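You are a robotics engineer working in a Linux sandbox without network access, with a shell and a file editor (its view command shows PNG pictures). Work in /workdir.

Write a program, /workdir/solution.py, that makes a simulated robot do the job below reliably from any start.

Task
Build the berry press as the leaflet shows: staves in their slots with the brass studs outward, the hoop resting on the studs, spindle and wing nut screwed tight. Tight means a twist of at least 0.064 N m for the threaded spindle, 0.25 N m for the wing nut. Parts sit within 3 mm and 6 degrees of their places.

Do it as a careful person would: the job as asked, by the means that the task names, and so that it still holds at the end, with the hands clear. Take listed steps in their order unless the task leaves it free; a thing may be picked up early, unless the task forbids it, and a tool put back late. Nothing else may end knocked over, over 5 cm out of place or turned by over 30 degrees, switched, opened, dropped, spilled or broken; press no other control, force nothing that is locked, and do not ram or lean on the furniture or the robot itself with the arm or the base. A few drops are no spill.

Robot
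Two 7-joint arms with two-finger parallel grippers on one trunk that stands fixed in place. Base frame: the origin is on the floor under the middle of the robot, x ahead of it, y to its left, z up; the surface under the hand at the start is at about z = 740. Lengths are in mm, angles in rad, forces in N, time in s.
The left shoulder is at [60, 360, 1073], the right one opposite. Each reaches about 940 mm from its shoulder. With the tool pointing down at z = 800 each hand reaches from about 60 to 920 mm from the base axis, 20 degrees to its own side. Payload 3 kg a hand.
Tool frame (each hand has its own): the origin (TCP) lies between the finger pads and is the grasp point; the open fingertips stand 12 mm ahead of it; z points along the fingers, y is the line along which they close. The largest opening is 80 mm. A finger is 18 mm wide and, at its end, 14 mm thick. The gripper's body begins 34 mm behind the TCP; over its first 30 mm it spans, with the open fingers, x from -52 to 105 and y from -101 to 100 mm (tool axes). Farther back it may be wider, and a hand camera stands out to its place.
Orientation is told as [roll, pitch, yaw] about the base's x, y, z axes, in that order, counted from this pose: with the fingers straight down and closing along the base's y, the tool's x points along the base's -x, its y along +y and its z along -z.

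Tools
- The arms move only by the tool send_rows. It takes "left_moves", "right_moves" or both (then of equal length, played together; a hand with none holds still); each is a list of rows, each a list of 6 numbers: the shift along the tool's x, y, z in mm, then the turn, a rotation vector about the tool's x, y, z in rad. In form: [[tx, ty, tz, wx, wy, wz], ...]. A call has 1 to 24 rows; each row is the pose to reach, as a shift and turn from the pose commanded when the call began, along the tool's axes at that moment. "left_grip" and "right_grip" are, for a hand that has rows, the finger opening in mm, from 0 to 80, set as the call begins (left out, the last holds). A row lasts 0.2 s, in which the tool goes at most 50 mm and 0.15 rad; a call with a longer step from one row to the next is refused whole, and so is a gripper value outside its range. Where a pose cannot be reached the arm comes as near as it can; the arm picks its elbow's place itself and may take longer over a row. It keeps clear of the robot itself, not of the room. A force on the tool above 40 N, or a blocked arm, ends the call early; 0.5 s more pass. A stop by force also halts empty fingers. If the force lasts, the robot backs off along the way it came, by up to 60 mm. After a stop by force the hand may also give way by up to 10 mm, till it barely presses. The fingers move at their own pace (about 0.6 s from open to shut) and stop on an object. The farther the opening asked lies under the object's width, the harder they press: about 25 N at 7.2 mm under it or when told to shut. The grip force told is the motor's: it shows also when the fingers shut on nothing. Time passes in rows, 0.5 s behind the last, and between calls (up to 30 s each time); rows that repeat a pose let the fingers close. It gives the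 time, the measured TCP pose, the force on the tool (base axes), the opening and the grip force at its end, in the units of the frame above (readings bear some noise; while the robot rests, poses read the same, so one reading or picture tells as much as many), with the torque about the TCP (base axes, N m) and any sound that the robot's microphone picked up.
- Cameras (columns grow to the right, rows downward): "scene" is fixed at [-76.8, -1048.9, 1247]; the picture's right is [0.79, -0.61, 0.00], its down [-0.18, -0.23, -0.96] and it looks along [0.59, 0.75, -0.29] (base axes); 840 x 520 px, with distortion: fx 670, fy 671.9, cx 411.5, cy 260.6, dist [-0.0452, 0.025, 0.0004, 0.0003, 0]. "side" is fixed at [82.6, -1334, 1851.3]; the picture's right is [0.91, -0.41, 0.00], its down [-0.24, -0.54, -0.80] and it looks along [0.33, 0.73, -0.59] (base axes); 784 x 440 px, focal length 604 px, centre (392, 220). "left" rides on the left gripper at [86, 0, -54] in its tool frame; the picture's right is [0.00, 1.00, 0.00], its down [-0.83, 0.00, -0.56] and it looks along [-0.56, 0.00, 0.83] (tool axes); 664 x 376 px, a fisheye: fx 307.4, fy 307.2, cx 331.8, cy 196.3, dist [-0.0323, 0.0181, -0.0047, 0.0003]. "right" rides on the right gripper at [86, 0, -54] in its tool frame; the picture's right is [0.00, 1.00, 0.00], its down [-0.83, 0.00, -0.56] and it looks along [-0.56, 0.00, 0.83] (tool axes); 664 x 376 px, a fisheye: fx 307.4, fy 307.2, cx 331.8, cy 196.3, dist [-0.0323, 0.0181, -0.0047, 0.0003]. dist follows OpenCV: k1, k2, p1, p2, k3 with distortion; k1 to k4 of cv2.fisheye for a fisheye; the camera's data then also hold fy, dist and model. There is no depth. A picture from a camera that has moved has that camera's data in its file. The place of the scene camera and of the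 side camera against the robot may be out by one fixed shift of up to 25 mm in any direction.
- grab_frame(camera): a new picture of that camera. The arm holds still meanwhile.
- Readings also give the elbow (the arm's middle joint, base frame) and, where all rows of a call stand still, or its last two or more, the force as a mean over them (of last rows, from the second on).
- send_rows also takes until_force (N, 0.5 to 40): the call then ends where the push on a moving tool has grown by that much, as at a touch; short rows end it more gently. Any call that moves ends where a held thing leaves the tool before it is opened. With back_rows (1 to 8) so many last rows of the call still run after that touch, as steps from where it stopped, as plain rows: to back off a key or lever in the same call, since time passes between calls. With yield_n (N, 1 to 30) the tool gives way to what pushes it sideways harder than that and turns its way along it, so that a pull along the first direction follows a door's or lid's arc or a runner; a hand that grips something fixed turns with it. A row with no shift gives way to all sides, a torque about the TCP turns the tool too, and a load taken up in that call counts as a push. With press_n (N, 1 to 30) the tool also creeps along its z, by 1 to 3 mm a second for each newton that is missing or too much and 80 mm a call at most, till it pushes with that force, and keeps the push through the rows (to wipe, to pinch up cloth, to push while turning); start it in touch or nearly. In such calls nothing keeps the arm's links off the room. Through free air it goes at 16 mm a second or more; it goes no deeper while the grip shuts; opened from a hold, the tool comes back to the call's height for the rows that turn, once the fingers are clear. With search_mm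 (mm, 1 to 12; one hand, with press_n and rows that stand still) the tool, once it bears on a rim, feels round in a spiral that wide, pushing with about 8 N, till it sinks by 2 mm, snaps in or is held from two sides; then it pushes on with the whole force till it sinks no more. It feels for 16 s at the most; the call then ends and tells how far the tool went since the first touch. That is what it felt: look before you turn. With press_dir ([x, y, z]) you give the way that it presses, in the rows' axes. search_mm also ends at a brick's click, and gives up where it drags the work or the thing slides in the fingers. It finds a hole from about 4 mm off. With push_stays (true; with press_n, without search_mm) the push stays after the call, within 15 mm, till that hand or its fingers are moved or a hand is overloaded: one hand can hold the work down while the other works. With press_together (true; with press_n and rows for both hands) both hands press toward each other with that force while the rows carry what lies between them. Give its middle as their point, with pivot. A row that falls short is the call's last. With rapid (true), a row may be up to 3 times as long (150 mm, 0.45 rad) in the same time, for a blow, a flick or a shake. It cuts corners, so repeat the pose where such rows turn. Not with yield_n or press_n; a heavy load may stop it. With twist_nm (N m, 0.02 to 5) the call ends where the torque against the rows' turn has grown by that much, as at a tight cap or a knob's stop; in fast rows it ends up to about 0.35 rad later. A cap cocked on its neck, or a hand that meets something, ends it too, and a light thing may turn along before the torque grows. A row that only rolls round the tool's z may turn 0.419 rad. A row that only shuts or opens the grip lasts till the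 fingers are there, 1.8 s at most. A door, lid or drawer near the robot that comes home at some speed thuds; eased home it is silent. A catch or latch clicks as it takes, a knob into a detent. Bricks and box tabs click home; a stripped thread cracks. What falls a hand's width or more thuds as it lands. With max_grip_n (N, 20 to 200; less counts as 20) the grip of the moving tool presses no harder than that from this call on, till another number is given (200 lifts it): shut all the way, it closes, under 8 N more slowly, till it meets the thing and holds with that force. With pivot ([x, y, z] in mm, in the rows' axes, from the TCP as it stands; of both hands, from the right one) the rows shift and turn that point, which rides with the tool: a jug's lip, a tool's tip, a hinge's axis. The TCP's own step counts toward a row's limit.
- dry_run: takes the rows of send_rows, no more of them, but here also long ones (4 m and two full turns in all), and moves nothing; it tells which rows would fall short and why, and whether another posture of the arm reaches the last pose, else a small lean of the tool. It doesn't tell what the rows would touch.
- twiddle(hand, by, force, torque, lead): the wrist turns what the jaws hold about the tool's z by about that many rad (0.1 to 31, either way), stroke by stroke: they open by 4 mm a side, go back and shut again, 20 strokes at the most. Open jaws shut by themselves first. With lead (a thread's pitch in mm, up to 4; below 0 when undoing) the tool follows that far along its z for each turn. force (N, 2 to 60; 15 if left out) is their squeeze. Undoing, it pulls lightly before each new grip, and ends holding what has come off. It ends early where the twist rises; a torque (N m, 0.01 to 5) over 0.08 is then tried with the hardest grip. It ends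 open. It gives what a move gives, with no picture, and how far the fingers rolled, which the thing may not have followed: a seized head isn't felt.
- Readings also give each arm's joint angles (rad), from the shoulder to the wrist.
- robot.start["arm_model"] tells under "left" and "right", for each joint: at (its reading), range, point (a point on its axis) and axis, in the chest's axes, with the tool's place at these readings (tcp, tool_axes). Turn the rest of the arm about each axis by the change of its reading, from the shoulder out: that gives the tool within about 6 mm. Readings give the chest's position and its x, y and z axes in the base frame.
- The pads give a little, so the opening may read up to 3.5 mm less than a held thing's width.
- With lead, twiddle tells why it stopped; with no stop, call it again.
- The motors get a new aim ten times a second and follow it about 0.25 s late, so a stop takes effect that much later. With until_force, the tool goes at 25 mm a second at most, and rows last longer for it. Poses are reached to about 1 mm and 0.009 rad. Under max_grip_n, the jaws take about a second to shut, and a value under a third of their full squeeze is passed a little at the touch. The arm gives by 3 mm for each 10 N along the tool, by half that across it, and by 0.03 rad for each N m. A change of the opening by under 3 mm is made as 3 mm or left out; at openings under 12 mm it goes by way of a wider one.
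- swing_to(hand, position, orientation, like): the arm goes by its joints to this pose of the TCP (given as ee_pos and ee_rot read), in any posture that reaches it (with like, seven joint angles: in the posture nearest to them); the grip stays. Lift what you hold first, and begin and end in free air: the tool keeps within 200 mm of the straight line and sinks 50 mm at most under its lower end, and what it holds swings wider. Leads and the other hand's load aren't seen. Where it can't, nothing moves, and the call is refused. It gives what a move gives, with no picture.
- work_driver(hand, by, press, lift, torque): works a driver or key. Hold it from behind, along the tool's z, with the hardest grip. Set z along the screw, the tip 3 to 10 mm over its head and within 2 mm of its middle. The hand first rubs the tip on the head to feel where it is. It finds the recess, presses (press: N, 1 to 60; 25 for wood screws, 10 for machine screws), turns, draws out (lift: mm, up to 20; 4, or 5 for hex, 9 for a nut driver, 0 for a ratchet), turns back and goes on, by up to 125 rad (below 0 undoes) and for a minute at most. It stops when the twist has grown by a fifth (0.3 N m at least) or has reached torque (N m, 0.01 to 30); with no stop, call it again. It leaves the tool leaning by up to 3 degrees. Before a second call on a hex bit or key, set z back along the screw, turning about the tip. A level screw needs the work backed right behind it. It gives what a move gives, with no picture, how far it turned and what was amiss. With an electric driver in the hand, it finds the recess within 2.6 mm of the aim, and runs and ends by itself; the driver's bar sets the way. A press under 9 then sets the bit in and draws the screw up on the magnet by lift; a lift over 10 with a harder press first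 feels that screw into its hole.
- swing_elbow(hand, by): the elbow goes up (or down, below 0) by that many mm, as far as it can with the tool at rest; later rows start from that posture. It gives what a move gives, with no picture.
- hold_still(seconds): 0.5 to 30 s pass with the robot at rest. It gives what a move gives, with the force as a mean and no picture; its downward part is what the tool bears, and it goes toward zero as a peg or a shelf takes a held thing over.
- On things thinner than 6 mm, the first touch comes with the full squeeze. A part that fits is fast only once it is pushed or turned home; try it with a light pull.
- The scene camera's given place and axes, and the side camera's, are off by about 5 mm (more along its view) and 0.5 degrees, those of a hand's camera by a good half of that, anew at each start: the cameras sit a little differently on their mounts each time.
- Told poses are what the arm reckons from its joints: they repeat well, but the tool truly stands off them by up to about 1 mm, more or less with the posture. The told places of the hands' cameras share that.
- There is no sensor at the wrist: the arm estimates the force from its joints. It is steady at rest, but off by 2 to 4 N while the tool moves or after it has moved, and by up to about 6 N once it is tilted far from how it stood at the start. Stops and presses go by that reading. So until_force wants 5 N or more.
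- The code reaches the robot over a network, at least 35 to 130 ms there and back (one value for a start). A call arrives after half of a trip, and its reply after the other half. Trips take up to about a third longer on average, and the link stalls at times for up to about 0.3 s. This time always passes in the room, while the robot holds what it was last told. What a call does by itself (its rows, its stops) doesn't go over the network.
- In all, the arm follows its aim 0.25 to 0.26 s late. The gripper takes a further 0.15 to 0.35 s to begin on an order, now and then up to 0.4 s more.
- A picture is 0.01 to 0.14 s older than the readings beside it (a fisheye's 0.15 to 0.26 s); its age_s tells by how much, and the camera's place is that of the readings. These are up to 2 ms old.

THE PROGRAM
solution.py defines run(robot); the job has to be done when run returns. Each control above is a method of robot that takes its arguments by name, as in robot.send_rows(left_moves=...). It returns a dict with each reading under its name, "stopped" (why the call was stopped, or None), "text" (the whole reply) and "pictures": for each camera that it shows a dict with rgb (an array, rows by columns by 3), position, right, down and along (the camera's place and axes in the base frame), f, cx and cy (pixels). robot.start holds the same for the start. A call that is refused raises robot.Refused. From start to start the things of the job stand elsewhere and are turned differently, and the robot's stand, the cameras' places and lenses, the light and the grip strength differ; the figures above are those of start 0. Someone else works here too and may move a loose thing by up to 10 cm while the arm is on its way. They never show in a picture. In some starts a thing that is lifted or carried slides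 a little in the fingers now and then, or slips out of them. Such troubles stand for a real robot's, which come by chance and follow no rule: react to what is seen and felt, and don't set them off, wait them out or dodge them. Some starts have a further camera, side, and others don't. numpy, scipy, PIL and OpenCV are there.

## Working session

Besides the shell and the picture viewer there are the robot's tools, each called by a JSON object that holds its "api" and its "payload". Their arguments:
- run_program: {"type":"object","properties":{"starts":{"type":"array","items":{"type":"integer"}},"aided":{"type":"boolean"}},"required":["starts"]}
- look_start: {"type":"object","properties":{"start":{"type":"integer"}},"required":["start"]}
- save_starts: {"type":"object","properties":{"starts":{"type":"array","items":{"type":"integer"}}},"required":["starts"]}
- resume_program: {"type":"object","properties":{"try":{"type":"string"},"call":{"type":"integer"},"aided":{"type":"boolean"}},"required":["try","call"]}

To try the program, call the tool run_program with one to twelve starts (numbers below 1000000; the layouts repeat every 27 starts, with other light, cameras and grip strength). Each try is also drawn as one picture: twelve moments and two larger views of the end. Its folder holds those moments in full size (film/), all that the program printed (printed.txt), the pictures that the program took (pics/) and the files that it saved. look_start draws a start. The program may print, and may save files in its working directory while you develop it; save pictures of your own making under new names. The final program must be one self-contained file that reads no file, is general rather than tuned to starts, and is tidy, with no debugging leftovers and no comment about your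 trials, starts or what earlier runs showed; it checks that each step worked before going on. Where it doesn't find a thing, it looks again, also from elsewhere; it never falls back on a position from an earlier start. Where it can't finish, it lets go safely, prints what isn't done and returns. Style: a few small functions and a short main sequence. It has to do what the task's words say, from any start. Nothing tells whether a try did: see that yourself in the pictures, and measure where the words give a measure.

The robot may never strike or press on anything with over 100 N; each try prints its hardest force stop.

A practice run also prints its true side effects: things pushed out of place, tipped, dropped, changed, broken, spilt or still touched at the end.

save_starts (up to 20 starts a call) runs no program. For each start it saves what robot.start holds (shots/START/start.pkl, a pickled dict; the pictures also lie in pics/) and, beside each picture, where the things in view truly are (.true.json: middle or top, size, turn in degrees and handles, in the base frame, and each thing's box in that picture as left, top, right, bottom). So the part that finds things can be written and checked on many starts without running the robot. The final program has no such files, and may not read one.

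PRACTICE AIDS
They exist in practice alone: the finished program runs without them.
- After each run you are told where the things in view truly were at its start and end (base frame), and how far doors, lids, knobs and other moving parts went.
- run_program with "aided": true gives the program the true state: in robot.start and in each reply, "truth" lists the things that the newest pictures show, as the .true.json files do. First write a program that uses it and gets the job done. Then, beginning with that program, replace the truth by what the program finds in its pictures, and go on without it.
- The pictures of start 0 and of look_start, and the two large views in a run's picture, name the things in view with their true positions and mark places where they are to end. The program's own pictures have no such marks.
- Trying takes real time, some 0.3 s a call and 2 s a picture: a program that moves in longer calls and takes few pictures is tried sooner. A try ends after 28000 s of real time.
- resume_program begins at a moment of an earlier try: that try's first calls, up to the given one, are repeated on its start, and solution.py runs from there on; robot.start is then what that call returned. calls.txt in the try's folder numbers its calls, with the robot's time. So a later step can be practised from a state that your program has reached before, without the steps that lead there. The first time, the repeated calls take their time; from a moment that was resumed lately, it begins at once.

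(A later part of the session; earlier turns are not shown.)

```bash
cd /workdir && cat src/g_work.py hooks.py build.sh
```

```text
# ---------------------------------------------------------------- taking and fitting

Seat = collections.namedtuple("Seat", "place entry")
SINK = 4


def take(scene, things, goals):
    """Grips one of the things in a way that suits one of the goals. Gives the plan, or None if no grip suits."""
    for attempt in range(8):
        plan = best_plan(scene, things, goals)
        if plan is None:
            return None
        _, hand, thing, grip, _ = plan
        opening, expected = grip.width + PLAY, thing.place @ grip.tool
        scene.go(hand, expected @ HOVER, grip=opening)
        if not scene.follow(hand.look(), thing):
            scene.find_again(thing, *[thing.place] * (attempt < 3))
            continue
        tool = thing.place @ grip.tool
        if differ(expected, tool, 10, 0.25) or hand.strain(tool) + crowding(scene, hand, tool, opening, thing) == np.inf:
            continue
        tool = shift(z=max(0, 1 - floor_gap(scene, tool, opening))) @ tool
        hand.move(tool @ shift(z=-25)) or hand.move(tool, pace=4, until_force=10)
        if not differ(hand.tool, tool, 3, 0.05):
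            x, _, z, _, pitch, _ = as_row(inv(hand.tool) @ thing.place @ grip.tool)
            hand.set_fingers(0)
            if hand.holds(grip.width):
                hand.load = Load(thing, pose((x, 0, z), (0, pitch, 0)) @ inv(grip.tool), grip.width, thing.place)
                return plan
            hand.set_fingers(opening)
        hand.move(tool @ HOVER)
    raise Stuck(f"the {things[0].kind.name} cannot be gripped")


def check_hold(scene, hand):
    """Sees how the load sits between the fingers now: as before, slid down a little, or shifted and tipped."""
    view, (thing, hold, _, _) = hand.look(), hand.load
    kind, place, axes = thing.kind, view.tool @ hold, view.tool @ turn(x=PI / 2)
    if kind is not SPRING:
        view.behind(scene.besides(thing))
        tries = [view.settle(kind, [place], 0, (0.4, 0.7, 0.3, 0.005, 0.005, 0.01), axes),
                 view.settle(kind, [shift(z=-z) @ place for z in range(2, 16)], 0, (0.5, 1, 0.3, 0.005, 0.005, 0.015), axes),
                 view.settle(kind, [view.tool @ turn(y=angle) @ hold for angle in np.arange(-0.6, 0.61, 0.03)], 12,
                             (2, 2, 0.3, 0.005, 0.005, 0.05), axes)]
        place = tries[np.argmax([seen.agreement - doubt for seen, doubt in zip(tries, (0, 0.06, 0.14))])].place
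    thing.place, hand.load = place, hand.load._replace(hold=inv(view.tool) @ place)
    return view


def release(hand):
    """Opens the fingers. Tells whether the load was still between them."""
    (thing, hold, width, _), hand.load = hand.load, None
    held, thing.place = hand.holds(width), hand.tool @ hold
    hand.set_fingers(width + PLAY)
    return held


def set_down(scene, hand, place):
    """Puts the load gently at a free place."""
    thing, _, width, origin = hand.load
    tool_at = lambda height: shift(z=height) @ place @ inv(hand.load.hold)
    scene.go(hand, tool_at(40))
    if hand.holds(width):
        check_hold(scene, hand)
        hand.move(tool_at(40), tool_at(12))
        hand.move(tool_at(-1), pace=2, until_force=6)
    held = release(hand)
    hand.move(hand.aim @ HOVER)
    if not held:
        scene.find_again(thing, origin, thing.place)


def fetch(scene, things, goals):
    """Takes one of the things for one of the goals; where no grip serves both, it is set down elsewhere first."""
    for _ in range(5):
        if plan := take(scene, things, goals):
            return plan
        if any(plan := take(scene, [thing], stopovers(scene, thing, goals)) for thing in things):
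            set_down(scene, plan.hand, plan.goal)
        else:
            scene.find_again(things[0], things[0].place)
    raise Stuck(f"no hand can get at the {things[0].kind.name}")


def lowest(scene, hand, tool_at, height):
    """How near to its place the hand can bring its load before it would touch the press."""
    free = lambda height: room(scene, hand, tool_at(height), hand.load.width + PLAY, hand.load.thing)
    while height > 0:
        step = min(height, max(0.5, free(height) - 1.5))
        if free(height - step) < 1.5:
            break
        height -= step
    return height


def probe(hand, start, travel):
    """Feels its way down from start. Tells whether the load got in, rather than bearing on a rim."""
    hand.steer(start, hand.load.hold[:3, 3])
    top, first = hand.aim, min(travel, 18)
    hand.move(shift(z=-first) @ top, pace=2, until_force=8)
    if start[2, 3] - hand.tool[2, 3] < first - 2:
        return False
    if travel > first:
        hand.move(shift(z=-travel) @ top, until_force=8)
    return True


def lower(scene, hand, goal, seat):
    """Sets the load on its guide and takes it down as far as the hand can follow. Tells whether the hand may open."""
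    thing, _, width, _ = hand.load
    twin = inv(scene.pan.place @ shift(z=seat.entry - SINK) @ seat.place) @ goal
    tool_at = lambda height: scene.pan.place @ shift(z=height) @ seat.place @ twin @ inv(hand.load.hold)
    scene.go(hand, scene.route(hand, hand.aim, tool_at(0), hand.load)[1])
    offsets = [0, -1, 1, 0, -2, 2, -3, 3]
    for _ in range(14):
        if not hand.holds(width):
            return True
        view = check_hold(scene, hand)
        if not offsets or scene.sees_pan(view) and not scene.follow(view, scene.pan):
            return False
        near = tool_at(seat.entry + 15)
        if differ(view.tool, near, 8, 0.08):
            above = at_height(near, max(near[2, 3], hand.aim[2, 3]))
            hand.move(above, above) or hand.move(near, until_force=8)
            continue
        ahead = pose(offsets.pop(0) * unit(np.cross(near[:3, 1], [0, 0, 1])))
        if probe(hand, ahead @ tool_at(seat.entry + 4), seat.entry + 4 - lowest(scene, hand, tool_at, seat.entry)):
            if not hand.holds(width) or thing.kind is not STAVE or check_hold(scene, hand) and norm((thing.place - scene.pan.place @ seat.place)[:2, 3]) < 4.5:
                return True
        hand.move(at_height(hand.aim, near[2, 3]))
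    return False


def inspect(scene, hand, thing, seat):
    """Looks at the press from above. Tells whether the thing sits in its place, and if so notes that."""
    for yaw in (0, 0.9 if hand.wound < 0 else -0.9):
        tool = pose((scene.pan.place @ seat.place)[:3, 3]) @ turn(z=swing_and_yaw(hand.aim)[1] + yaw) @ DOWN
        tool = at_height(tool, scene.pan.place[2, 3] + 240)
        hand.move(at_height(hand.aim, max(tool[2, 3], hand.aim[2, 3])), tool)
        view = hand.look()
        scene.follow(view, scene.pan)
        targets = [scene.pan.place @ seat.place @ twist for twist in spun(48 if thing.kind is NUT else 1, span=PI)]
        seen = view.behind(scene.besides(thing)).settle(thing.kind, targets, 0, (0.7, 0.7, 1.5, 0.02, 0.02, 0.04))
        target = min(targets, key=lambda place: norm(place - seen.place))
        if seen.agreement > 0.52 and not differ(target, seen.place, 3, 0.09):
            thing.place = target
            return True
    return False


def fit_part(scene, things, seat):
    """Takes one of the things and puts it in its place in the press."""
    for _ in range(6):
        goal = scene.pan.place @ shift(z=seat.entry - SINK) @ seat.place
        _, hand, thing, _, goal = fetch(scene, things, [goal @ twin for twin in things[0].kind.twins])
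        things, origin = [thing], thing.place
        if lower(scene, hand, goal, seat):
            release(hand)
            if norm((thing.place - goal)[:2, 3]) < 30 and inspect(scene, hand, thing, seat):
                scene.fitted.append(thing)
                return thing
            scene.find_again(thing, origin, thing.place)
        else:
            set_down(scene, hand, origin)
            scene.find_pan(scene.pan.place[:3, 3])
            draw_pan_near(scene)
    raise Stuck(f"the {things[0].kind.name} does not stay in its place")


def draw_pan_near(scene):
    """Slides the pan by its rim to where both hands can work on it."""
    for _ in range(3):
        goal = work_place(scene)
        if norm((goal - scene.pan.place)[:2, 3]) < 30 or not (plan := take(scene, [scene.pan], [goal])):
            return
        hand, hold = plan.hand, plan.hand.load.hold
        hand.move(pose((goal - scene.pan.place)[:3, 3] * (1, 1, 0)) @ hand.aim, pace=12)
        scene.note(scene.pan, hand.tool @ hold)
        hand.load = None
        hand.set_fingers(plan.grip.width + PLAY)
        scene.find_pan(scene.pan.place[:3, 3])


# ---------------------------------------------------------------- screwing

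LEAD = 1.75
SPINDLE_TWIST, NUT_TWIST = 0.1, 0.45


def straddle(scene, thing):
    """Puts open fingers round a thing that stands on its thread."""
    options = [(hand, thing.place @ grip.tool, grip) for hand in scene.hands for grip in thing.kind.grips if grip.cost == 0]
    hand, tool, grip = min(options, key=lambda option: option[0].strain(option[1]) + norm(option[0].aim - option[1]) / 100)
    scene.go(hand, tool @ shift(z=-30), grip=grip.width + PLAY)
    hand.steer(tool @ shift(z=-22), np.zeros(3))
    hand.move(hand.aim @ shift(z=22), until_force=10)
    return hand, grip


def twirl(hand, grip):
    """Screws in the round spindle. Tells whether it got tight."""
    for _ in range(4):
        stopped = hand.read(hand.robot.twiddle(hand=hand.side, by=31, force=30, lead=LEAD, torque=SPINDLE_TWIST))["stopped"]
        hand.aim = hand.tool
        if stopped:
            return "torque asked for" in stopped
    return False


def half_turns(hand, grip):
    """Screws down the wing nut by its wing tips, half a turn at a time. Tells whether it got tight."""
    for _ in range(18):
        hand.set_fingers(0)
        if not hand.holds(grip.width):
            return False
        if stopped := hand.send(rolled(hand.aim, hand.wound + 1.4, 0.3), twist_nm=NUT_TWIST):
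            return "torque" in stopped
        lower_down = hand.aim @ shift(z=LEAD / 2)
        hand.send([lower_down] * 4 + rolled(lower_down, -PI, 0.4), grip=grip.width + PLAY)
    return False


def screw(scene, thing, turning, seat):
    """Turns a thing that stands on its thread till it is tight and all the way down."""
    for _ in range(3):
        hand, grip = straddle(scene, thing)
        tight = turning(hand, grip)
        hand.set_fingers(grip.width + PLAY)
        thing.place = hand.tool @ inv(grip.tool)
        if inspect(scene, hand, thing, seat) and tight:
            return
    raise Stuck(f"the {thing.kind.name} is not screwed tight")


# ---------------------------------------------------------------- the job

TOP = 190.5


def on_spindle(height):
    return Seat(shift(z=height), TOP - height)


STEPS = [(SPINDLE, Seat(shift(z=29.3), 4.1)), (STRAINER, on_spindle(33.4)), (SPRING, on_spindle(55.4)),
         *[(STAVE, Seat(slot, 18.2)) for slot in SLOTS[::2] + SLOTS[1::2]], (HOOP, Seat(shift(z=113), 21)), (PLATE, on_spindle(111.4)),
         (SPACER, on_spindle(141.4)), (SPACER, on_spindle(157.4)), (WASHER, on_spindle(173.4)), (NUT, on_spindle(TOP - 2.5))]


def survey(scene):
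    """Finds the boards, the pan and all the parts. Gives each camera's picture of its own fingers."""
    for hand in scene.hands:
        hand.move(at_height(hand.aim, hand.home[2, 3]), hand.home, grip=80)
    pads_seen = [scene.measure_mount(hand) for hand in scene.hands]
    for hand in scene.hands:
        scene.find_bench(hand)
        hand.move(hand.home)
    scene.add(SPINDLE, scene.bench @ SOCKET)
    for place in RACK:
        scene.add(STAVE, scene.bench @ place)
    scene.find_pan(moved(scene.bench, np.array([80, 0, 0])))
    scene.find([scene.add(kind) for kind in (PLATE, STRAINER, SPACER, SPACER, WASHER, NUT, SPRING, HOOP)])
    return pads_seen


def prepare(scene):
    """Finds everything, draws the pan within reach and sets the cameras by it."""
    for hand, own_pads in zip(scene.hands, survey(scene)):
        for _ in range(3):
            draw_pan_near(scene)
            if scene.calibrate(hand, own_pads):
                break
            scene.find_pan(scene.pan.place[:3, 3])


def build(scene):
    """Fits the parts in the leaflet's order."""
    for kind, seat in STEPS[len(scene.fitted):]:
        thing = fit_part(scene, [thing for thing in scene.things if thing.kind is kind and thing not in scene.fitted], seat)
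        if kind is SPINDLE:
            screw(scene, thing, twirl, Seat(shift(z=22.5), 0))
        if kind is NUT:
            screw(scene, thing, half_turns, on_spindle(177.4))


def run(robot):
    scene = Scene(robot)
    try:
        prepare(scene)
        build(scene)
    except Stuck as trouble:
        print(f"Not finished: {trouble}. Still to fit:", ", ".join(kind.name for kind, _ in STEPS[len(scene.fitted):]) or "nothing")
    for hand in scene.hands if scene.bench is not None else ():
        scene.park(hand)




# ---- development hooks
import pickle as _pk, time as _time
np.set_printoptions(precision=2, suppress=True, linewidth=200)
_n = [0]; _calls = [0]; _T = [0]; _S = [None]
def _p(*a): print(f'[{_calls[0]} {_T[0]:.0f}s]', *a, flush=True)
def _r(T): return None if T is None else np.round(as_row(T) * [1, 1, 1, 57.3, 57.3, 57.3], 1)
_init = View.__init__
def _vinit(self, picture, tool, opening, mount, tint):
    _init(self, picture, tool, opening, mount, tint); _n[0] += 1; self.n = _n[0]; sc = _S[0]
    _pk.dump(dict(picture={k: (cv2.imencode('.png', v)[1] if k == 'rgb' else v) for k, v in picture.items()}, tool=tool, opening=opening, mount=mount, tint=tint,
                  bench=sc.bench, things=[(t.kind.name, t.place, t in sc.fitted) for t in sc.things]), open('view%03d.pkl' % _n[0], 'wb'))
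View.__init__ = _vinit
_settle = View.settle
def _vsettle(self, kind, guesses, reach, *a, **k):
    s = _settle(self, kind, guesses, reach, *a, **k)
    if reach != 7: _pk.dump((self.n, kind.name, s.place, s.agreement, reach), open('fits.pkl', 'ab')); _last.append('%.2f' % s.agreement)
    return s
_last = []
def _ags():
    out = '/'.join(_last); _last.clear(); return out
View.settle = _vsettle
def _wrap(owner, name, show):
    old = owner[name] if isinstance(owner, dict) else getattr(owner, name)
    def new(*a, **k):
        out = old(*a, **k); text = show(out, *a, **k)
        if text and not _quiet[0]: _p(text)
        return out
    owner.__setitem__(name, new) if isinstance(owner, dict) else setattr(owner, name, new)
_wrap(Scene, 'search', lambda s, sc, v, t: f'  search v{v.n} {t.kind.name} {s.score:.2f} {s.agreement:.2f} {_r(s.place)}' if s.score > .37 else None)
_wrap(Scene, 'measure_mount', lambda v, sc, h: f'mount {h.side} {_r(h.mount)}')
_wrap(Scene, 'calibrate', lambda o, sc, h, v: f'calibrated {h.side} {_r(inv(v.camera) @ v.tool @ h.mount)} pan {_r(sc.pan.place)}')
_wrap(Scene, 'find_bench', lambda o, sc, h: f'bench {_r(sc.bench)} tint {h.tint}')
_wrap(Scene, 'find_pan', lambda o, sc, *a: f'pan {_r(sc.pan.place)}')
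_wrap(Hand, 'steer', lambda o, h, t, p: f'  steer miss {moved(t, p) - moved(h.tool, p)} rot {_r(inv(t) @ h.tool)[3:]}')
_wrap(globals(), 'best_plan', lambda p, sc, things, *a, **k: f'plan {things[0].kind.name} ' + (f'{p.hand.side} cost {p.cost:.1f} at {np.round(p.thing.place[:3, 3])} lean {norm(swing_and_yaw(p.thing.place @ p.grip.tool)[0]):.2f}>{norm(swing_and_yaw(p.goal @ p.grip.tool)[0]):.2f} wound {p.hand.posture(p.thing.place @ p.grip.tool)[2]:.1f}>{p.hand.posture(p.goal @ p.grip.tool)[2]:.1f}' if p else 'NONE'))
_wrap(globals(), 'take', lambda o, *a, **k: o and f'  took, opening {o.hand.opening} off {_r(o.hand.load.hold @ o.grip.tool)}')
_wrap(globals(), 'lowest', lambda o, *a, **k: f'  lowest {o:.1f} of {a[-1]:.1f}')
_wrap(globals(), 'lower', lambda o, sc, h, goal, seat: f'  lowered {o} height {(h.tool @ h.load.hold @ shift(*h.load.thing.kind.shape.middle) - sc.pan.place @ seat.place @ shift(*h.load.thing.kind.shape.middle))[2, 3]:.1f}')
_wrap(globals(), 'set_down', lambda o, sc, h, place: f'  SET DOWN {_r(place)}')
_stopovers = stopovers
_quiet = [0]
def stopovers(*a):
    _quiet[0] = 1; t = _time.process_time(); out = _stopovers(*a); _quiet[0] = 0; _p(f'  STOPOVERS {len(out)} {_r(out[0]) if out else None} cpu {_time.process_time() - t:.0f}'); return out
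class _Robot:
    def __init__(s, robot): s.robot, s.start, s.Refused = robot, robot.start, robot.Refused
    def __getattr__(s, name):
        def call(**k):
            out = getattr(s.robot, name)(**k); _calls[0] += 1; _T[0] = out.get('t', _T[0])
            extra = {a: b for a, b in out.items() if a not in ('text', 'pictures', 'stopped', 't', 'truth', 'taken', 'stops so far') and not a.startswith(('left_', 'right_', 'chest')) and 'joints allow' not in a and not a.startswith('stopped in')}
            if name != 'dry_run' and (out.get('stopped') or extra or name == 'twiddle'):
                side = 'left' if 'left_moves' in k or k.get('hand') == 'left' else 'right'
                why = (out.get('stopped') or '').split(': ', 1)[-1].split(';')[0].replace('the force on the tool', 'F').replace('changed by as much as was asked', 'touch')[:70]
                _p('  !', name[:4], side[0], why, out.get(side + '_ee_pos'), out.get(side + '_force'), out.get(side + '_width'), str(extra)[:200] if extra else '')
            return out
        return call
_sinit = Scene.__init__
def _scinit(self, robot): _sinit(self, _Robot(robot)); _S[0] = self
Scene.__init__ = _scinit
_KINDS = {k.name: k for k in (PAN, SPINDLE, STRAINER, SPRING, STAVE, HOOP, PLATE, SPACER, WASHER, NUT)}
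def _save(sc):
    _pk.dump(dict(hands=[{k: v for k, v in vars(h).items() if k not in ('robot', 'load')} for h in sc.hands], bench=sc.bench, t=_T[0],
                  things=[(t.kind.name, t.place) for t in sc.things], fitted=[sc.things.index(t) for t in sc.fitted]), open('state%03d.pkl' % _calls[0], 'wb'))
def _load(robot, run, call):
    d = _pk.load(open('/workdir/runs/%s/state%03d.pkl' % (run, call), 'rb')); _calls[0] = call; _n[0] = 100
    sc = Scene.__new__(Scene); _S[0] = sc; sc.hands = Hand.__new__(Hand), Hand.__new__(Hand); r = _Robot(robot)
    for h, v in zip(sc.hands, d['hands']): vars(h).update(v, robot=r, load=None)
    rep = r.hold_still(seconds=0.5); [h.read(rep) for h in sc.hands]
    sc.bench = d['bench']; sc.things = [Thing(_KINDS[n], p) for n, p in d['things']]; sc.pan = sc.things[0]; sc.fitted = [sc.things[i] for i in d['fitted']]
    return sc
_fit_part = fit_part
def fit_part(scene, things, *a, **k):
    _save(scene); _p('=== %s' % things[0].kind.name); out = _fit_part(scene, things, *a, **k); _save(scene); return out
_follow = Scene.follow
def _sfollow(sc, v, t):
    old = t.place; _last.clear(); ok = _follow(sc, v, t); d = _r(inv(old) @ t.place)
    if t.kind is not PAN or not ok or norm(d) > 1.2: _p(f'  follow v{v.n} {t.kind.name} {ok} {_ags()} {np.round(t.place[:3, 3], 1)} tilt {np.degrees(np.arccos(min(1, t.place[2, 2]))):.0f} d {d}')
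    return ok
Scene.follow = _sfollow
_check_hold = check_hold
def check_hold(sc, h):
    _last.clear(); hold = h.load.hold; v = _check_hold(sc, h); new = h.load.hold; _p(f'  hold v{v.n} {_ags()} d {np.round((new - hold)[:3, 3], 1)} {_r(new @ inv(hold))[3:]}'); return v
_wrap(globals(), 'inspect', lambda o, sc, h, t, seat: f'  INSPECT v{_n[0]} {o} {_ags()}')
def _p(*a):
    with open('log.txt', 'a') as f: print(f'[{_calls[0]} {_T[0]:.0f}s]', *a, *([f'(cpu {_time.process_time():.0f} wall {_time.time() - _t0:.0f})'] if str(a[0]).startswith('===') else []), file=f)
_wrap(globals(), 'half_turns', lambda o, h, g: f'  NUT tight {o} z {h.tool[2, 3]:.1f}')
_wrap(globals(), 'release', lambda o, *a: None if o else '  LOST')
_wrap(Scene, 'find_again', lambda o, sc, t, *a: f'  FOUND AGAIN {t.kind.name} {_r(t.place)}')
_t0 = _time.time()
#!/bin/bash
# build.sh [final] : joins src/*.py (+ hooks.py and extra files) into solution.py
cd /workdir
if [ "$1" = final ]; then cat src/*.py > solution.py; else cat src/*.py hooks.py "$@" > solution.py; fi
python3 -c "import solution" && wc -l solution.py
```

{"api": "run_program", "payload": {"starts": [135,137,141,142,143,144,146,148,151,154,155,161]}}

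```text
start 135: the program ran to its end; ended at 1507 s after 799 calls; force stops 0; side effects: none; picture: runs/035_start135/film.png
truly, at the start (base frame, mm): berry press pan middle [842.0, -42.0, 767.0], turned -90.0 degrees; oak stave middle [605.0, 313.0, 800.0], turned -89.0 degrees; oak stave middle [606.0, 261.0, 800.0], turned -89.0 degrees; oak stave middle [607.0, 209.0, 800.0], turned -89.0 degrees; oak stave middle [608.0, 157.0, 800.0], turned -89.0 degrees; oak stave middle [609.0, 105.0, 800.0], turned -89.0 degrees; oak stave middle [665.0, 314.0, 800.0], turned -89.0 degrees; oak stave middle [666.0, 262.0, 800.0], turned -89.0 degrees; oak stave middle [667.0, 210.0, 800.0], turned -89.0 degrees; oak stave middle [668.0, 158.0, 800.0], turned -89.0 degrees; oak stave middle [669.0, 106.0, 800.0], turned -89.0 degrees; steel hoop middle [793.0, 212.0, 758.0], turned -89.0 degrees; strainer disc middle [835.0, -232.0, 761.0], turned -89.0 degrees; return spring middle [765.0, -495.0, 751.0], turned 4.0 degrees; pressure plate middle [640.0, -201.0, 765.0], turned -32.0 degrees; dark spacer middle [837.0, -335.0, 758.0], turned -89.0 degrees
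truly, at the end (base frame, mm): berry press pan middle [606.0, -31.0, 767.0], turned -85.0 degrees; oak stave middle [618.0, 25.0, 824.0], turned -175.0 degrees; oak stave middle [568.0, -17.0, 824.0], turned -103.0 degrees; oak stave middle [593.0, -76.0, 824.0], turned -31.0 degrees; oak stave middle [675.0, -42.0, 824.0], turned 76.0 degrees; oak stave middle [627.0, -84.0, 824.0], turned 5.0 degrees; oak stave middle [651.0, 17.0, 824.0], turned 149.0 degrees; oak stave middle [587.0, 13.0, 824.0], turned -139.0 degrees; oak stave middle [673.0, -8.0, 824.0], turned 113.0 degrees; oak stave middle [658.0, -71.0, 824.0], turned 40.0 degrees; oak stave middle [571.0, -50.0, 824.0], turned -67.0 degrees; steel hoop middle [621.0, -29.0, 860.0], turned -86.0 degrees; strainer disc middle [622.0, -30.0, 785.0], turned -109.0 degrees; return spring middle [622.0, -29.0, 824.0], turned 43.0 degrees; pressure plate middle [622.0, -29.0, 867.0], turned -9.0 degrees; dark spacer middle [622.0, -30.0, 906.0], turned -63.0 degrees

start 137: the program ran to its end; ended at 2334 s after 792 calls; force stops 1, the hardest at 42 N; side effects: bp stave6 on the floor; picture: runs/035_start137/film.png
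truly, at the start (base frame, mm): berry press pan middle [844.0, 11.0, 767.0], turned 91.0 degrees; oak stave middle [613.0, 365.0, 800.0], turned -89.0 degrees; oak stave middle [614.0, 313.0, 800.0], turned -89.0 degrees; oak stave middle [615.0, 261.0, 800.0], turned -89.0 degrees; oak stave middle [616.0, 209.0, 800.0], turned -89.0 degrees; oak stave middle [618.0, 157.0, 800.0], turned -89.0 degrees; oak stave middle [673.0, 366.0, 800.0], turned -89.0 degrees; oak stave middle [674.0, 314.0, 800.0], turned -89.0 degrees; oak stave middle [675.0, 262.0, 800.0], turned -89.0 degrees; oak stave middle [676.0, 210.0, 800.0], turned -89.0 degrees; oak stave middle [678.0, 158.0, 800.0], turned -89.0 degrees; steel hoop middle [801.0, 265.0, 758.0], turned -89.0 degrees; strainer disc middle [834.0, -149.0, 761.0], turned 4.0 degrees; return spring middle [737.0, -446.0, 751.0], turned 180.0 degrees; pressure plate middle [727.0, -184.0, 765.0], turned -89.0 degrees; dark spacer middle [798.0, -426.0, 753.0], turned 124.0 degrees
truly, at the end (base frame, mm): berry press pan middle [653.0, 39.0, 767.0], turned 93.0 degrees; oak stave middle [635.0, 93.0, 824.0], turned -177.0 degrees; oak stave middle [585.0, 52.0, 824.0], turned -105.0 degrees; oak stave middle [667.0, 84.0, 824.0], turned 147.0 degrees; oak stave middle [607.0, -8.0, 824.0], turned -33.0 degrees; oak stave middle [575.0, 160.0, 799.0], turned -96.0 degrees; oak stave middle [603.0, 81.0, 824.0], turned -141.0 degrees; oak stave middle [443.0, 282.0, 9.0], turned -133.0 degrees; oak stave middle [689.0, 57.0, 824.0], turned 111.0 degrees; oak stave middle [667.0, 1.0, 824.0], turned -141.0 degrees; oak stave middle [635.0, 154.0, 799.0], turned -96.0 degrees; steel hoop middle [780.0, 245.0,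 758.0], turned -95.0 degrees; strainer disc middle [638.0, 38.0, 785.0], turned -43.0 degrees; return spring middle [638.0, 39.0, 824.0], turned 25.0 degrees; pressure plate middle [727.0, -184.0, 765.0], turned -89.0 degrees; dark spacer middle [798.0, -426.0, 753.0], turned 124.0 degrees
Not finished: no hand can get at the stave. Still to fit: stave, stave, stave, hoop, pressure plate, spacer, spacer, washer, wing nut

start 141: the program ran to its end; ended at 152 s after 66 calls; force stops 0; side effects: none; picture: runs/035_start141/film.png
truly, at the start (base frame, mm): berry press pan middle [841.0, 0.0, 767.0], turned -88.0 degrees; oak stave middle [639.0, 364.0, 800.0], turned -92.0 degrees; oak stave middle [637.0, 312.0, 800.0], turned -92.0 degrees; oak stave middle [636.0, 260.0, 800.0], turned -92.0 degrees; oak stave middle [634.0, 208.0, 800.0], turned -92.0 degrees; oak stave middle [633.0, 156.0, 800.0], turned -92.0 degrees; oak stave middle [699.0, 362.0, 800.0], turned -92.0 degrees; oak stave middle [697.0, 310.0, 800.0], turned -92.0 degrees; oak stave middle [696.0, 258.0, 800.0], turned -92.0 degrees; oak stave middle [694.0, 206.0, 800.0], turned -92.0 degrees; oak stave middle [693.0, 154.0, 800.0], turned -92.0 degrees; steel hoop middle [822.0, 254.0, 758.0], turned -92.0 degrees; strainer disc middle [844.0, -191.0, 761.0], turned -92.0 degrees; return spring middle [559.0, -368.0, 751.0], turned 86.0 degrees; pressure plate middle [724.0, -190.0, 765.0], turned -92.0 degrees; dark spacer middle [841.0, -294.0, 758.0], turned -92.0 degrees
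truly, at the end (base frame, mm): berry press pan middle [841.0, 0.0, 767.0], turned -88.0 degrees; oak stave middle [639.0, 364.0, 800.0], turned -92.0 degrees; oak stave middle [637.0, 312.0, 800.0], turned -92.0 degrees; oak stave middle [636.0, 260.0, 800.0], turned -92.0 degrees; oak stave middle [634.0, 208.0, 800.0], turned -92.0 degrees; oak stave middle [633.0, 156.0, 800.0], turned -92.0 degrees; oak stave middle [699.0, 362.0, 800.0], turned -92.0 degrees; oak stave middle [697.0, 310.0, 800.0], turned -92.0 degrees; oak stave middle [696.0, 258.0, 800.0], turned -92.0 degrees; oak stave middle [694.0, 206.0, 800.0], turned -92.0 degrees; oak stave middle [693.0, 154.0, 800.0], turned -92.0 degrees; steel hoop middle [822.0, 254.0, 758.0], turned -92.0 degrees; strainer disc middle [844.0, -191.0, 761.0], turned -92.0 degrees; return spring middle [559.0, -368.0, 751.0], turned 86.0 degrees; pressure plate middle [724.0, -190.0, 765.0], turned -92.0 degrees; dark spacer middle [841.0, -294.0, 758.0], turned -92.0 degrees
Not finished: the spring is nowhere to be seen. Still to fit: spindle, strainer disc, spring, stave, stave, stave, stave, stave, stave, stave, stave, stave, stave, hoop, pressure plate, spacer, spacer, washer, wing nut

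start 142: the program ran to its end; ended at 840 s after 471 calls; force stops 0; side effects: none; picture: runs/035_start142/film.png
truly, at the start (base frame, mm): berry press pan middle [833.0, -36.0, 767.0], turned -92.0 degrees; oak stave middle [629.0, 321.0, 800.0], turned -90.0 degrees; oak stave middle [629.0, 269.0, 800.0], turned -90.0 degrees; oak stave middle [629.0, 217.0, 800.0], turned -90.0 degrees; oak stave middle [628.0, 165.0, 800.0], turned -90.0 degrees; oak stave middle [628.0, 113.0, 800.0], turned -90.0 degrees; oak stave middle [689.0, 320.0, 800.0], turned -90.0 degrees; oak stave middle [689.0, 268.0, 800.0], turned -90.0 degrees; oak stave middle [689.0, 216.0, 800.0], turned -90.0 degrees; oak stave middle [688.0, 164.0, 800.0], turned -90.0 degrees; oak stave middle [688.0, 112.0, 800.0], turned -90.0 degrees; steel hoop middle [815.0, 215.0, 758.0], turned -90.0 degrees; strainer disc middle [919.0, -242.0, 758.0], turned 92.0 degrees; return spring middle [674.0, -492.0, 751.0], turned -177.0 degrees; pressure plate middle [689.0, -202.0, 765.0], turned 84.0 degrees; dark spacer middle [838.0, -474.0, 753.0], turned -117.0 degrees
truly, at the end (base frame, mm): berry press pan middle [625.0, -24.0, 767.0], turned -87.0 degrees; oak stave middle [610.0, -69.0, 824.0], turned -33.0 degrees; oak stave middle [629.0, 269.0, 800.0], turned -90.0 degrees; oak stave middle [629.0, 217.0, 800.0], turned -90.0 degrees; oak stave middle [694.0, -37.0, 824.0], turned 75.0 degrees; oak stave middle [643.0, -78.0, 824.0], turned 3.0 degrees; oak stave middle [671.0, 23.0, 824.0], turned 147.0 degrees; oak stave middle [606.0, 20.0, 824.0], turned -141.0 degrees; oak stave middle [689.0, 216.0, 800.0], turned -90.0 degrees; oak stave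 middle [689.0, 164.0, 800.0], turned -90.0 degrees; oak stave middle [589.0, -42.0, 824.0], turned -69.0 degrees; steel hoop middle [815.0, 215.0, 758.0], turned -90.0 degrees; strainer disc middle [641.0, -24.0, 785.0], turned 48.0 degrees; return spring middle [640.0, -22.0, 824.0], turned 23.0 degrees; pressure plate middle [689.0, -202.0, 765.0], turned 84.0 degrees; dark spacer middle [838.0, -474.0, 753.0], turned -117.0 degrees
Not finished: the pan is nowhere to be seen. Still to fit: stave, stave, stave, stave, hoop, pressure plate, spacer, spacer, washer, wing nut

start 143: the program ran to its end; ended at 1161 s after 623 calls; force stops 0; side effects: none; picture: runs/035_start143/film.png
truly, at the start (base frame, mm): berry press pan middle [809.0, -155.0, 767.0], turned -88.0 degrees; oak stave middle [654.0, 227.0, 800.0], turned -93.0 degrees; oak stave middle [651.0, 175.0, 800.0], turned -93.0 degrees; oak stave middle [648.0, 123.0, 800.0], turned -93.0 degrees; oak stave middle [645.0, 71.0, 800.0], turned -93.0 degrees; oak stave middle [643.0, 19.0, 800.0], turned -93.0 degrees; oak stave middle [714.0, 224.0, 800.0], turned -93.0 degrees; oak stave middle [711.0, 172.0, 800.0], turned -93.0 degrees; oak stave middle [708.0, 120.0, 800.0], turned -93.0 degrees; oak stave middle [705.0, 68.0, 800.0], turned -93.0 degrees; oak stave middle [703.0, 16.0, 800.0], turned -93.0 degrees; steel hoop middle [834.0, 113.0, 758.0], turned -93.0 degrees; strainer disc middle [897.0, -312.0, 761.0], turned 2.0 degrees; return spring middle [633.0, -403.0, 778.0], turned -46.0 degrees; pressure plate middle [725.0, -329.0, 765.0], turned -93.0 degrees; dark spacer middle [839.0, -436.0, 758.0], turned -93.0 degrees
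truly, at the end (base frame, mm): berry press pan middle [631.0, -103.0, 767.0], turned -92.0 degrees; oak stave middle [615.0, -58.0, 824.0], turned -146.0 degrees; oak stave middle [699.0, -88.0, 824.0], turned 107.0 degrees; oak stave middle [678.0, -149.0, 824.0], turned 34.0 degrees; oak stave middle [613.0, -148.0, 824.0], turned -37.0 degrees; oak stave middle [698.0, -122.0, 824.0], turned 70.0 degrees; oak stave middle [680.0, -60.0, 824.0], turned 142.0 degrees; oak stave middle [648.0, -49.0, 824.0], turned 179.0 degrees; oak stave middle [595.0, -85.0, 824.0], turned -110.0 degrees; oak stave middle [645.0, -159.0, 824.0], turned -2.0 degrees; oak stave middle [594.0, -120.0, 824.0], turned -74.0 degrees; steel hoop middle [646.0, -103.0, 860.0], turned -92.0 degrees; strainer disc middle [647.0, -105.0, 785.0], turned -67.0 degrees; return spring middle [646.0, -105.0, 824.0], turned -54.0 degrees; pressure plate middle [647.0, -104.0, 867.0], turned -46.0 degrees; dark spacer middle [646.0, -105.0, 890.0], turned -76.0 degrees

start 144: the program ran to its end; ended at 1189 s after 641 calls; force stops 0; side effects: none; picture: runs/035_start144/film.png
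truly, at the start (base frame, mm): berry press pan middle [812.0, -47.0, 767.0], turned -93.0 degrees; oak stave middle [614.0, 314.0, 800.0], turned -90.0 degrees; oak stave middle [614.0, 262.0, 800.0], turned -90.0 degrees; oak stave middle [614.0, 210.0, 800.0], turned -90.0 degrees; oak stave middle [615.0, 158.0, 800.0], turned -90.0 degrees; oak stave middle [615.0, 106.0, 800.0], turned -90.0 degrees; oak stave middle [674.0, 314.0, 800.0], turned -90.0 degrees; oak stave middle [674.0, 262.0, 800.0], turned -90.0 degrees; oak stave middle [674.0, 210.0, 800.0], turned -90.0 degrees; oak stave middle [675.0, 158.0, 800.0], turned -90.0 degrees; oak stave middle [675.0, 106.0, 800.0], turned -90.0 degrees; steel hoop middle [800.0, 211.0, 758.0], turned -90.0 degrees; strainer disc middle [824.0, -210.0, 761.0], turned 102.0 degrees; return spring middle [740.0, -459.0, 778.0], turned -123.0 degrees; pressure plate middle [604.0, -214.0, 765.0], turned 179.0 degrees; dark spacer middle [839.0, -337.0, 758.0], turned -90.0 degrees
truly, at the end (base frame, mm): berry press pan middle [614.0, -24.0, 767.0], turned -96.0 degrees; oak stave middle [635.0, 29.0, 824.0], turned 174.0 degrees; oak stave middle [579.0, -3.0, 824.0], turned -114.0 degrees; oak stave middle [593.0, -66.0, 824.0], turned -41.0 degrees; oak stave middle [680.0, -47.0, 824.0], turned 66.0 degrees; oak stave middle [624.0, -80.0, 824.0], turned -5.0 degrees; oak stave middle [666.0, 16.0, 824.0], turned 138.0 degrees; oak stave middle [602.0, 22.0, 824.0], turned -150.0 degrees; oak stave middle [684.0, -13.0, 824.0], turned 102.0 degrees; oak stave middle [658.0, -72.0, 824.0], turned 31.0 degrees; oak stave middle [576.0, -37.0, 824.0], turned -78.0 degrees; steel hoop middle [629.0,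 -24.0, 860.0], turned -95.0 degrees; strainer disc middle [630.0, -25.0, 785.0], turned 73.0 degrees; return spring middle [629.0, -25.0, 824.0], turned -101.0 degrees; pressure plate middle [629.0, -25.0, 867.0], turned -118.0 degrees; dark spacer middle [630.0, -26.0, 906.0], turned -66.0 degrees

start 146: the program ran to its end; ended at 369 s after 156 calls; force stops 0; side effects: none; picture: runs/035_start146/film.png
truly, at the start (base frame, mm): berry press pan middle [832.0, -51.0, 767.0], turned -100.0 degrees; oak stave middle [622.0, 316.0, 800.0], turned -91.0 degrees; oak stave middle [621.0, 264.0, 800.0], turned -91.0 degrees; oak stave middle [621.0, 212.0, 800.0], turned -91.0 degrees; oak stave middle [620.0, 160.0, 800.0], turned -91.0 degrees; oak stave middle [619.0, 108.0, 800.0], turned -91.0 degrees; oak stave middle [682.0, 315.0, 800.0], turned -91.0 degrees; oak stave middle [681.0, 263.0, 800.0], turned -91.0 degrees; oak stave middle [681.0, 211.0, 800.0], turned -91.0 degrees; oak stave middle [680.0, 159.0, 800.0], turned -91.0 degrees; oak stave middle [679.0, 107.0, 800.0], turned -91.0 degrees; steel hoop middle [807.0, 209.0, 758.0], turned -91.0 degrees; strainer disc middle [881.0, -219.0, 761.0], turned -90.0 degrees; return spring middle [679.0, -500.0, 751.0], turned 0.0 degrees; pressure plate middle [653.0, -195.0, 765.0], turned -89.0 degrees; dark spacer middle [834.0, -340.0, 758.0], turned -91.0 degrees
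truly, at the end (base frame, mm): berry press pan middle [618.0, -39.0, 767.0], turned -105.0 degrees; oak stave middle [622.0, 316.0, 800.0], turned -91.0 degrees; oak stave middle [621.0, 264.0, 800.0], turned -91.0 degrees; oak stave middle [621.0, 212.0, 800.0], turned -91.0 degrees; oak stave middle [620.0, 160.0, 800.0], turned -91.0 degrees; oak stave middle [619.0, 108.0, 800.0], turned -91.0 degrees; oak stave middle [682.0, 315.0, 800.0], turned -91.0 degrees; oak stave middle [681.0, 263.0, 800.0], turned -91.0 degrees; oak stave middle [681.0, 211.0, 800.0], turned -91.0 degrees; oak stave middle [680.0, 159.0, 800.0], turned -91.0 degrees; oak stave middle [679.0, 107.0, 800.0], turned -91.0 degrees; steel hoop middle [807.0, 209.0, 758.0], turned -91.0 degrees; strainer disc middle [881.0, -219.0, 761.0], turned -90.0 degrees; return spring middle [679.0, -500.0, 751.0], turned 0.0 degrees; pressure plate middle [653.0, -195.0, 765.0], turned -89.0 degrees; dark spacer middle [834.0, -340.0, 758.0], turned -91.0 degrees
Not finished: no hand can get at the spindle. Still to fit: spindle, strainer disc, spring, stave, stave, stave, stave, stave, stave, stave, stave, stave, stave, hoop, pressure plate, spacer, spacer, washer, wing nut

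start 148: the program ran to its end; ended at 1110 s after 596 calls; force stops 0; side effects: none; picture: runs/035_start148/film.png
truly, at the start (base frame, mm): berry press pan middle [826.0, 32.0, 767.0], turned -92.0 degrees; oak stave middle [614.0, 419.0, 800.0], turned -90.0 degrees; oak stave middle [614.0, 367.0, 800.0], turned -90.0 degrees; oak stave middle [614.0, 315.0, 800.0], turned -90.0 degrees; oak stave middle [614.0, 263.0, 800.0], turned -90.0 degrees; oak stave middle [614.0, 211.0, 800.0], turned -90.0 degrees; oak stave middle [674.0, 419.0, 800.0], turned -90.0 degrees; oak stave middle [674.0, 367.0, 800.0], turned -90.0 degrees; oak stave middle [674.0, 315.0, 800.0], turned -90.0 degrees; oak stave middle [674.0, 263.0, 800.0], turned -90.0 degrees; oak stave middle [674.0, 211.0, 800.0], turned -90.0 degrees; steel hoop middle [800.0, 315.0, 758.0], turned -90.0 degrees; strainer disc middle [835.0, -130.0, 761.0], turned -90.0 degrees; return spring middle [606.0, -245.0, 778.0], turned 105.0 degrees; pressure plate middle [715.0, -132.0, 765.0], turned -90.0 degrees; dark spacer middle [790.0, -375.0, 753.0], turned -125.0 degrees
truly, at the end (base frame, mm): berry press pan middle [609.0, 54.0, 767.0], turned -97.0 degrees; oak stave middle [679.0, 64.0, 824.0], turned 102.0 degrees; oak stave middle [631.0, 107.0, 824.0], turned 173.0 degrees; oak stave middle [575.0, 76.0, 824.0], turned -115.0 degrees; oak stave middle [652.0, 5.0, 824.0], turned 29.0 degrees; oak stave middle [618.0, -2.0, 824.0], turned -7.0 degrees; oak stave middle [571.0, 41.0, 824.0], turned -79.0 degrees; oak stave middle [675.0, 29.0, 824.0], turned 65.0 degrees; oak stave middle [662.0, 93.0, 824.0], turned 137.0 degrees; oak stave middle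 [598.0, 101.0, 824.0], turned -151.0 degrees; oak stave middle [587.0, 12.0, 824.0], turned -43.0 degrees; steel hoop middle [625.0, 53.0, 860.0], turned -97.0 degrees; strainer disc middle [625.0, 53.0, 785.0], turned -97.0 degrees; return spring middle [624.0, 53.0, 824.0], turned 101.0 degrees; pressure plate middle [625.0, 52.0, 867.0], turned -30.0 degrees; dark spacer middle [624.0, 52.0, 906.0], turned -101.0 degrees

start 151: the program ran to its end; ended at 723 s after 266 calls; force stops 0; side effects: none; picture: runs/035_start151/film.png
truly, at the start (base frame, mm): berry press pan middle [798.0, -4.0, 767.0], turned -97.0 degrees; oak stave middle [614.0, 369.0, 800.0], turned -90.0 degrees; oak stave middle [614.0, 317.0, 800.0], turned -90.0 degrees; oak stave middle [614.0, 265.0, 800.0], turned -90.0 degrees; oak stave middle [614.0, 213.0, 800.0], turned -90.0 degrees; oak stave middle [614.0, 161.0, 800.0], turned -90.0 degrees; oak stave middle [674.0, 369.0, 800.0], turned -90.0 degrees; oak stave middle [674.0, 317.0, 800.0], turned -90.0 degrees; oak stave middle [674.0, 265.0, 800.0], turned -90.0 degrees; oak stave middle [674.0, 213.0, 800.0], turned -90.0 degrees; oak stave middle [674.0, 161.0, 800.0], turned -90.0 degrees; steel hoop middle [800.0, 265.0, 758.0], turned -90.0 degrees; strainer disc middle [835.0, -180.0, 761.0], turned -90.0 degrees; return spring middle [938.0, -301.0, 751.0], turned -90.0 degrees; pressure plate middle [715.0, -182.0, 765.0], turned -90.0 degrees; dark spacer middle [835.0, -283.0, 758.0], turned -90.0 degrees
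truly, at the end (base frame, mm): berry press pan middle [613.0, 22.0, 767.0], turned -100.0 degrees; oak stave middle [614.0, 369.0, 800.0], turned -90.0 degrees; oak stave middle [614.0, 317.0, 800.0], turned -90.0 degrees; oak stave middle [614.0, 265.0, 800.0], turned -90.0 degrees; oak stave middle [614.0, 213.0, 800.0], turned -90.0 degrees; oak stave middle [653.0, 164.0, 807.0], turned -94.0 degrees; oak stave middle [574.0, 11.0, 824.0], turned -82.0 degrees; oak stave middle [674.0, 317.0, 800.0], turned -90.0 degrees; oak stave middle [674.0, 265.0, 800.0], turned -90.0 degrees; oak stave middle [674.0, 213.0, 800.0], turned -90.0 degrees; oak stave middle [683.0, 161.0, 801.0], turned -90.0 degrees; steel hoop middle [800.0, 265.0, 758.0], turned -90.0 degrees; strainer disc middle [629.0, 19.0, 785.0], turned -123.0 degrees; return spring middle [628.0, 20.0, 824.0], turned -167.0 degrees; pressure plate middle [715.0, -182.0, 765.0], turned -90.0 degrees; dark spacer middle [833.0, -282.0, 758.0], turned -92.0 degrees
Not finished: no hand can get at the stave. Still to fit: stave, stave, stave, stave, stave, stave, stave, stave, stave, hoop, pressure plate, spacer, spacer, washer, wing nut

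start 154: the program ran to its end; ended at 1155 s after 617 calls; force stops 1, the hardest at 40 N; side effects: none; picture: runs/035_start154/film.png
truly, at the start (base frame, mm): berry press pan middle [790.0, 34.0, 767.0], turned -90.0 degrees; oak stave middle [605.0, 404.0, 800.0], turned -89.0 degrees; oak stave middle [606.0, 352.0, 800.0], turned -89.0 degrees; oak stave middle [606.0, 300.0, 800.0], turned -89.0 degrees; oak stave middle [607.0, 248.0, 800.0], turned -89.0 degrees; oak stave middle [608.0, 196.0, 800.0], turned -89.0 degrees; oak stave middle [665.0, 405.0, 800.0], turned -89.0 degrees; oak stave middle [666.0, 353.0, 800.0], turned -89.0 degrees; oak stave middle [666.0, 301.0, 800.0], turned -89.0 degrees; oak stave middle [667.0, 249.0, 800.0], turned -89.0 degrees; oak stave middle [668.0, 197.0, 800.0], turned -89.0 degrees; steel hoop middle [792.0, 304.0, 758.0], turned -89.0 degrees; strainer disc middle [917.0, -140.0, 757.0], turned -92.0 degrees; return spring middle [762.0, -108.0, 778.0], turned 93.0 degrees; pressure plate middle [581.0, -96.0, 764.0], turned 33.0 degrees; dark spacer middle [837.0, -244.0, 758.0], turned -89.0 degrees
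truly, at the end (base frame, mm): berry press pan middle [618.0, 44.0, 767.0], turned -92.0 degrees; oak stave middle [686.0, 59.0, 824.0], turned 107.0 degrees; oak stave middle [635.0, 99.0, 824.0], turned 179.0 degrees; oak stave middle [582.0, 62.0, 824.0], turned -110.0 degrees; oak stave middle [665.0, -2.0, 824.0], turned 35.0 degrees; oak stave middle [632.0, -11.0, 824.0], turned -2.0 degrees; oak stave middle [581.0, 28.0, 824.0], turned -74.0 degrees; oak stave middle [686.0, 25.0, 824.0], turned 70.0 degrees; oak stave middle [668.0, 87.0, 824.0], turned 142.0 degrees; oak stave middle [603.0, 89.0, 824.0], turned -146.0 degrees; oak stave middle [600.0, 0.0, 824.0], turned -37.0 degrees; steel hoop middle [634.0, 44.0, 860.0], turned -91.0 degrees; strainer disc middle [635.0, 43.0, 785.0], turned -146.0 degrees; return spring middle [634.0, 43.0, 824.0], turned 80.0 degrees; pressure plate middle [634.0, 43.0, 867.0], turned 76.0 degrees; dark spacer middle [634.0, 43.0, 906.0], turned -55.0 degrees

start 155: the program ran to its end; ended at 1172 s after 634 calls; force stops 0; side effects: none; picture: runs/035_start155/film.png
truly, at the start (base frame, mm): berry press pan middle [805.0, 148.0, 767.0], turned -87.0 degrees; oak stave middle [613.0, 511.0, 800.0], turned -90.0 degrees; oak stave middle [613.0, 459.0, 800.0], turned -90.0 degrees; oak stave middle [614.0, 407.0, 800.0], turned -90.0 degrees; oak stave middle [614.0, 355.0, 800.0], turned -90.0 degrees; oak stave middle [614.0, 303.0, 800.0], turned -90.0 degrees; oak stave middle [673.0, 511.0, 800.0], turned -90.0 degrees; oak stave middle [673.0, 459.0, 800.0], turned -90.0 degrees; oak stave middle [674.0, 407.0, 800.0], turned -90.0 degrees; oak stave middle [674.0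, 355.0, 800.0], turned -90.0 degrees; oak stave middle [674.0, 303.0, 800.0], turned -90.0 degrees; steel hoop middle [800.0, 408.0, 758.0], turned -90.0 degrees; strainer disc middle [838.0, -36.0, 761.0], turned -90.0 degrees; return spring middle [770.0, -296.0, 751.0], turned -178.0 degrees; pressure plate middle [615.0, 15.0, 765.0], turned 104.0 degrees; dark spacer middle [839.0, -139.0, 758.0], turned -90.0 degrees
truly, at the end (base frame, mm): berry press pan middle [614.0, 160.0, 767.0], turned -105.0 degrees; oak stave middle [610.0, 207.0, 824.0], turned -159.0 degrees; oak stave middle [586.0, 121.0, 824.0], turned -51.0 degrees; oak stave middle [643.0, 209.0, 824.0], turned 165.0 degrees; oak stave middle [583.0, 186.0, 824.0], turned -123.0 degrees; oak stave middle [615.0, 103.0, 824.0], turned -15.0 degrees; oak stave middle [574.0, 153.0, 824.0], turned -87.0 degrees; oak stave middle [675.0, 127.0, 824.0], turned 57.0 degrees; oak stave middle [672.0, 191.0, 824.0], turned 129.0 degrees; oak stave middle [684.0, 159.0, 824.0], turned 93.0 degrees; oak stave middle [649.0, 104.0, 824.0], turned 21.0 degrees; steel hoop middle [629.0, 157.0, 860.0], turned -105.0 degrees; strainer disc middle [629.0, 156.0, 785.0], turned -129.0 degrees; return spring middle [630.0, 155.0, 824.0], turned 143.0 degrees; pressure plate middle [630.0, 157.0, 867.0], turned 132.0 degrees; dark spacer middle [629.0, 156.0, 906.0], turned -34.0 degrees

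start 161: the program ran to its end; ended at 170 s after 71 calls; force stops 0; side effects: none; picture: runs/035_start161/film.png
truly, at the start (base frame, mm): berry press pan middle [818.0, -156.0, 767.0], turned -84.0 degrees; oak stave middle [610.0, 211.0, 800.0], turned -88.0 degrees; oak stave middle [611.0, 159.0, 800.0], turned -88.0 degrees; oak stave middle [613.0, 107.0, 800.0], turned -88.0 degrees; oak stave middle [614.0, 55.0, 800.0], turned -88.0 degrees; oak stave middle [616.0, 3.0, 800.0], turned -88.0 degrees; oak stave middle [670.0, 212.0, 800.0], turned -88.0 degrees; oak stave middle [671.0, 160.0, 800.0], turned -88.0 degrees; oak stave middle [673.0, 109.0, 800.0], turned -88.0 degrees; oak stave middle [674.0, 57.0, 800.0], turned -88.0 degrees; oak stave middle [676.0, 5.0, 800.0], turned -88.0 degrees; steel hoop middle [799.0, 112.0, 758.0], turned -88.0 degrees; strainer disc middle [847.0, -332.0, 761.0], turned -88.0 degrees; return spring middle [561.0, -527.0, 751.0], turned -84.0 degrees; pressure plate middle [598.0, -306.0, 765.0], turned 132.0 degrees; dark spacer middle [850.0, -434.0, 758.0], turned -88.0 degrees
truly, at the end (base frame, mm): berry press pan middle [818.0, -156.0, 767.0], turned -84.0 degrees; oak stave middle [610.0, 211.0, 800.0], turned -88.0 degrees; oak stave middle [611.0, 159.0, 800.0], turned -88.0 degrees; oak stave middle [613.0, 107.0, 800.0], turned -88.0 degrees; oak stave middle [614.0, 55.0, 800.0], turned -88.0 degrees; oak stave middle [616.0, 3.0, 800.0], turned -88.0 degrees; oak stave middle [670.0, 212.0, 800.0], turned -88.0 degrees; oak stave middle [671.0, 160.0, 800.0], turned -88.0 degrees; oak stave middle [673.0, 109.0, 800.0], turned -88.0 degrees; oak stave middle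 [674.0, 57.0, 800.0], turned -88.0 degrees; oak stave middle [676.0, 5.0, 800.0], turned -88.0 degrees; steel hoop middle [799.0, 112.0, 758.0], turned -88.0 degrees; strainer disc middle [847.0, -332.0, 761.0], turned -88.0 degrees; return spring middle [561.0, -527.0, 751.0], turned -84.0 degrees; pressure plate middle [598.0, -306.0, 765.0], turned 132.0 degrees; dark spacer middle [850.0, -434.0, 758.0], turned -88.0 degrees
Not finished: the spring is nowhere to be seen. Still to fit: spindle, strainer disc, spring, stave, stave, stave, stave, stave, stave, stave, stave, stave, stave, hoop, pressure plate, spacer, spacer, washer, wing nut
```

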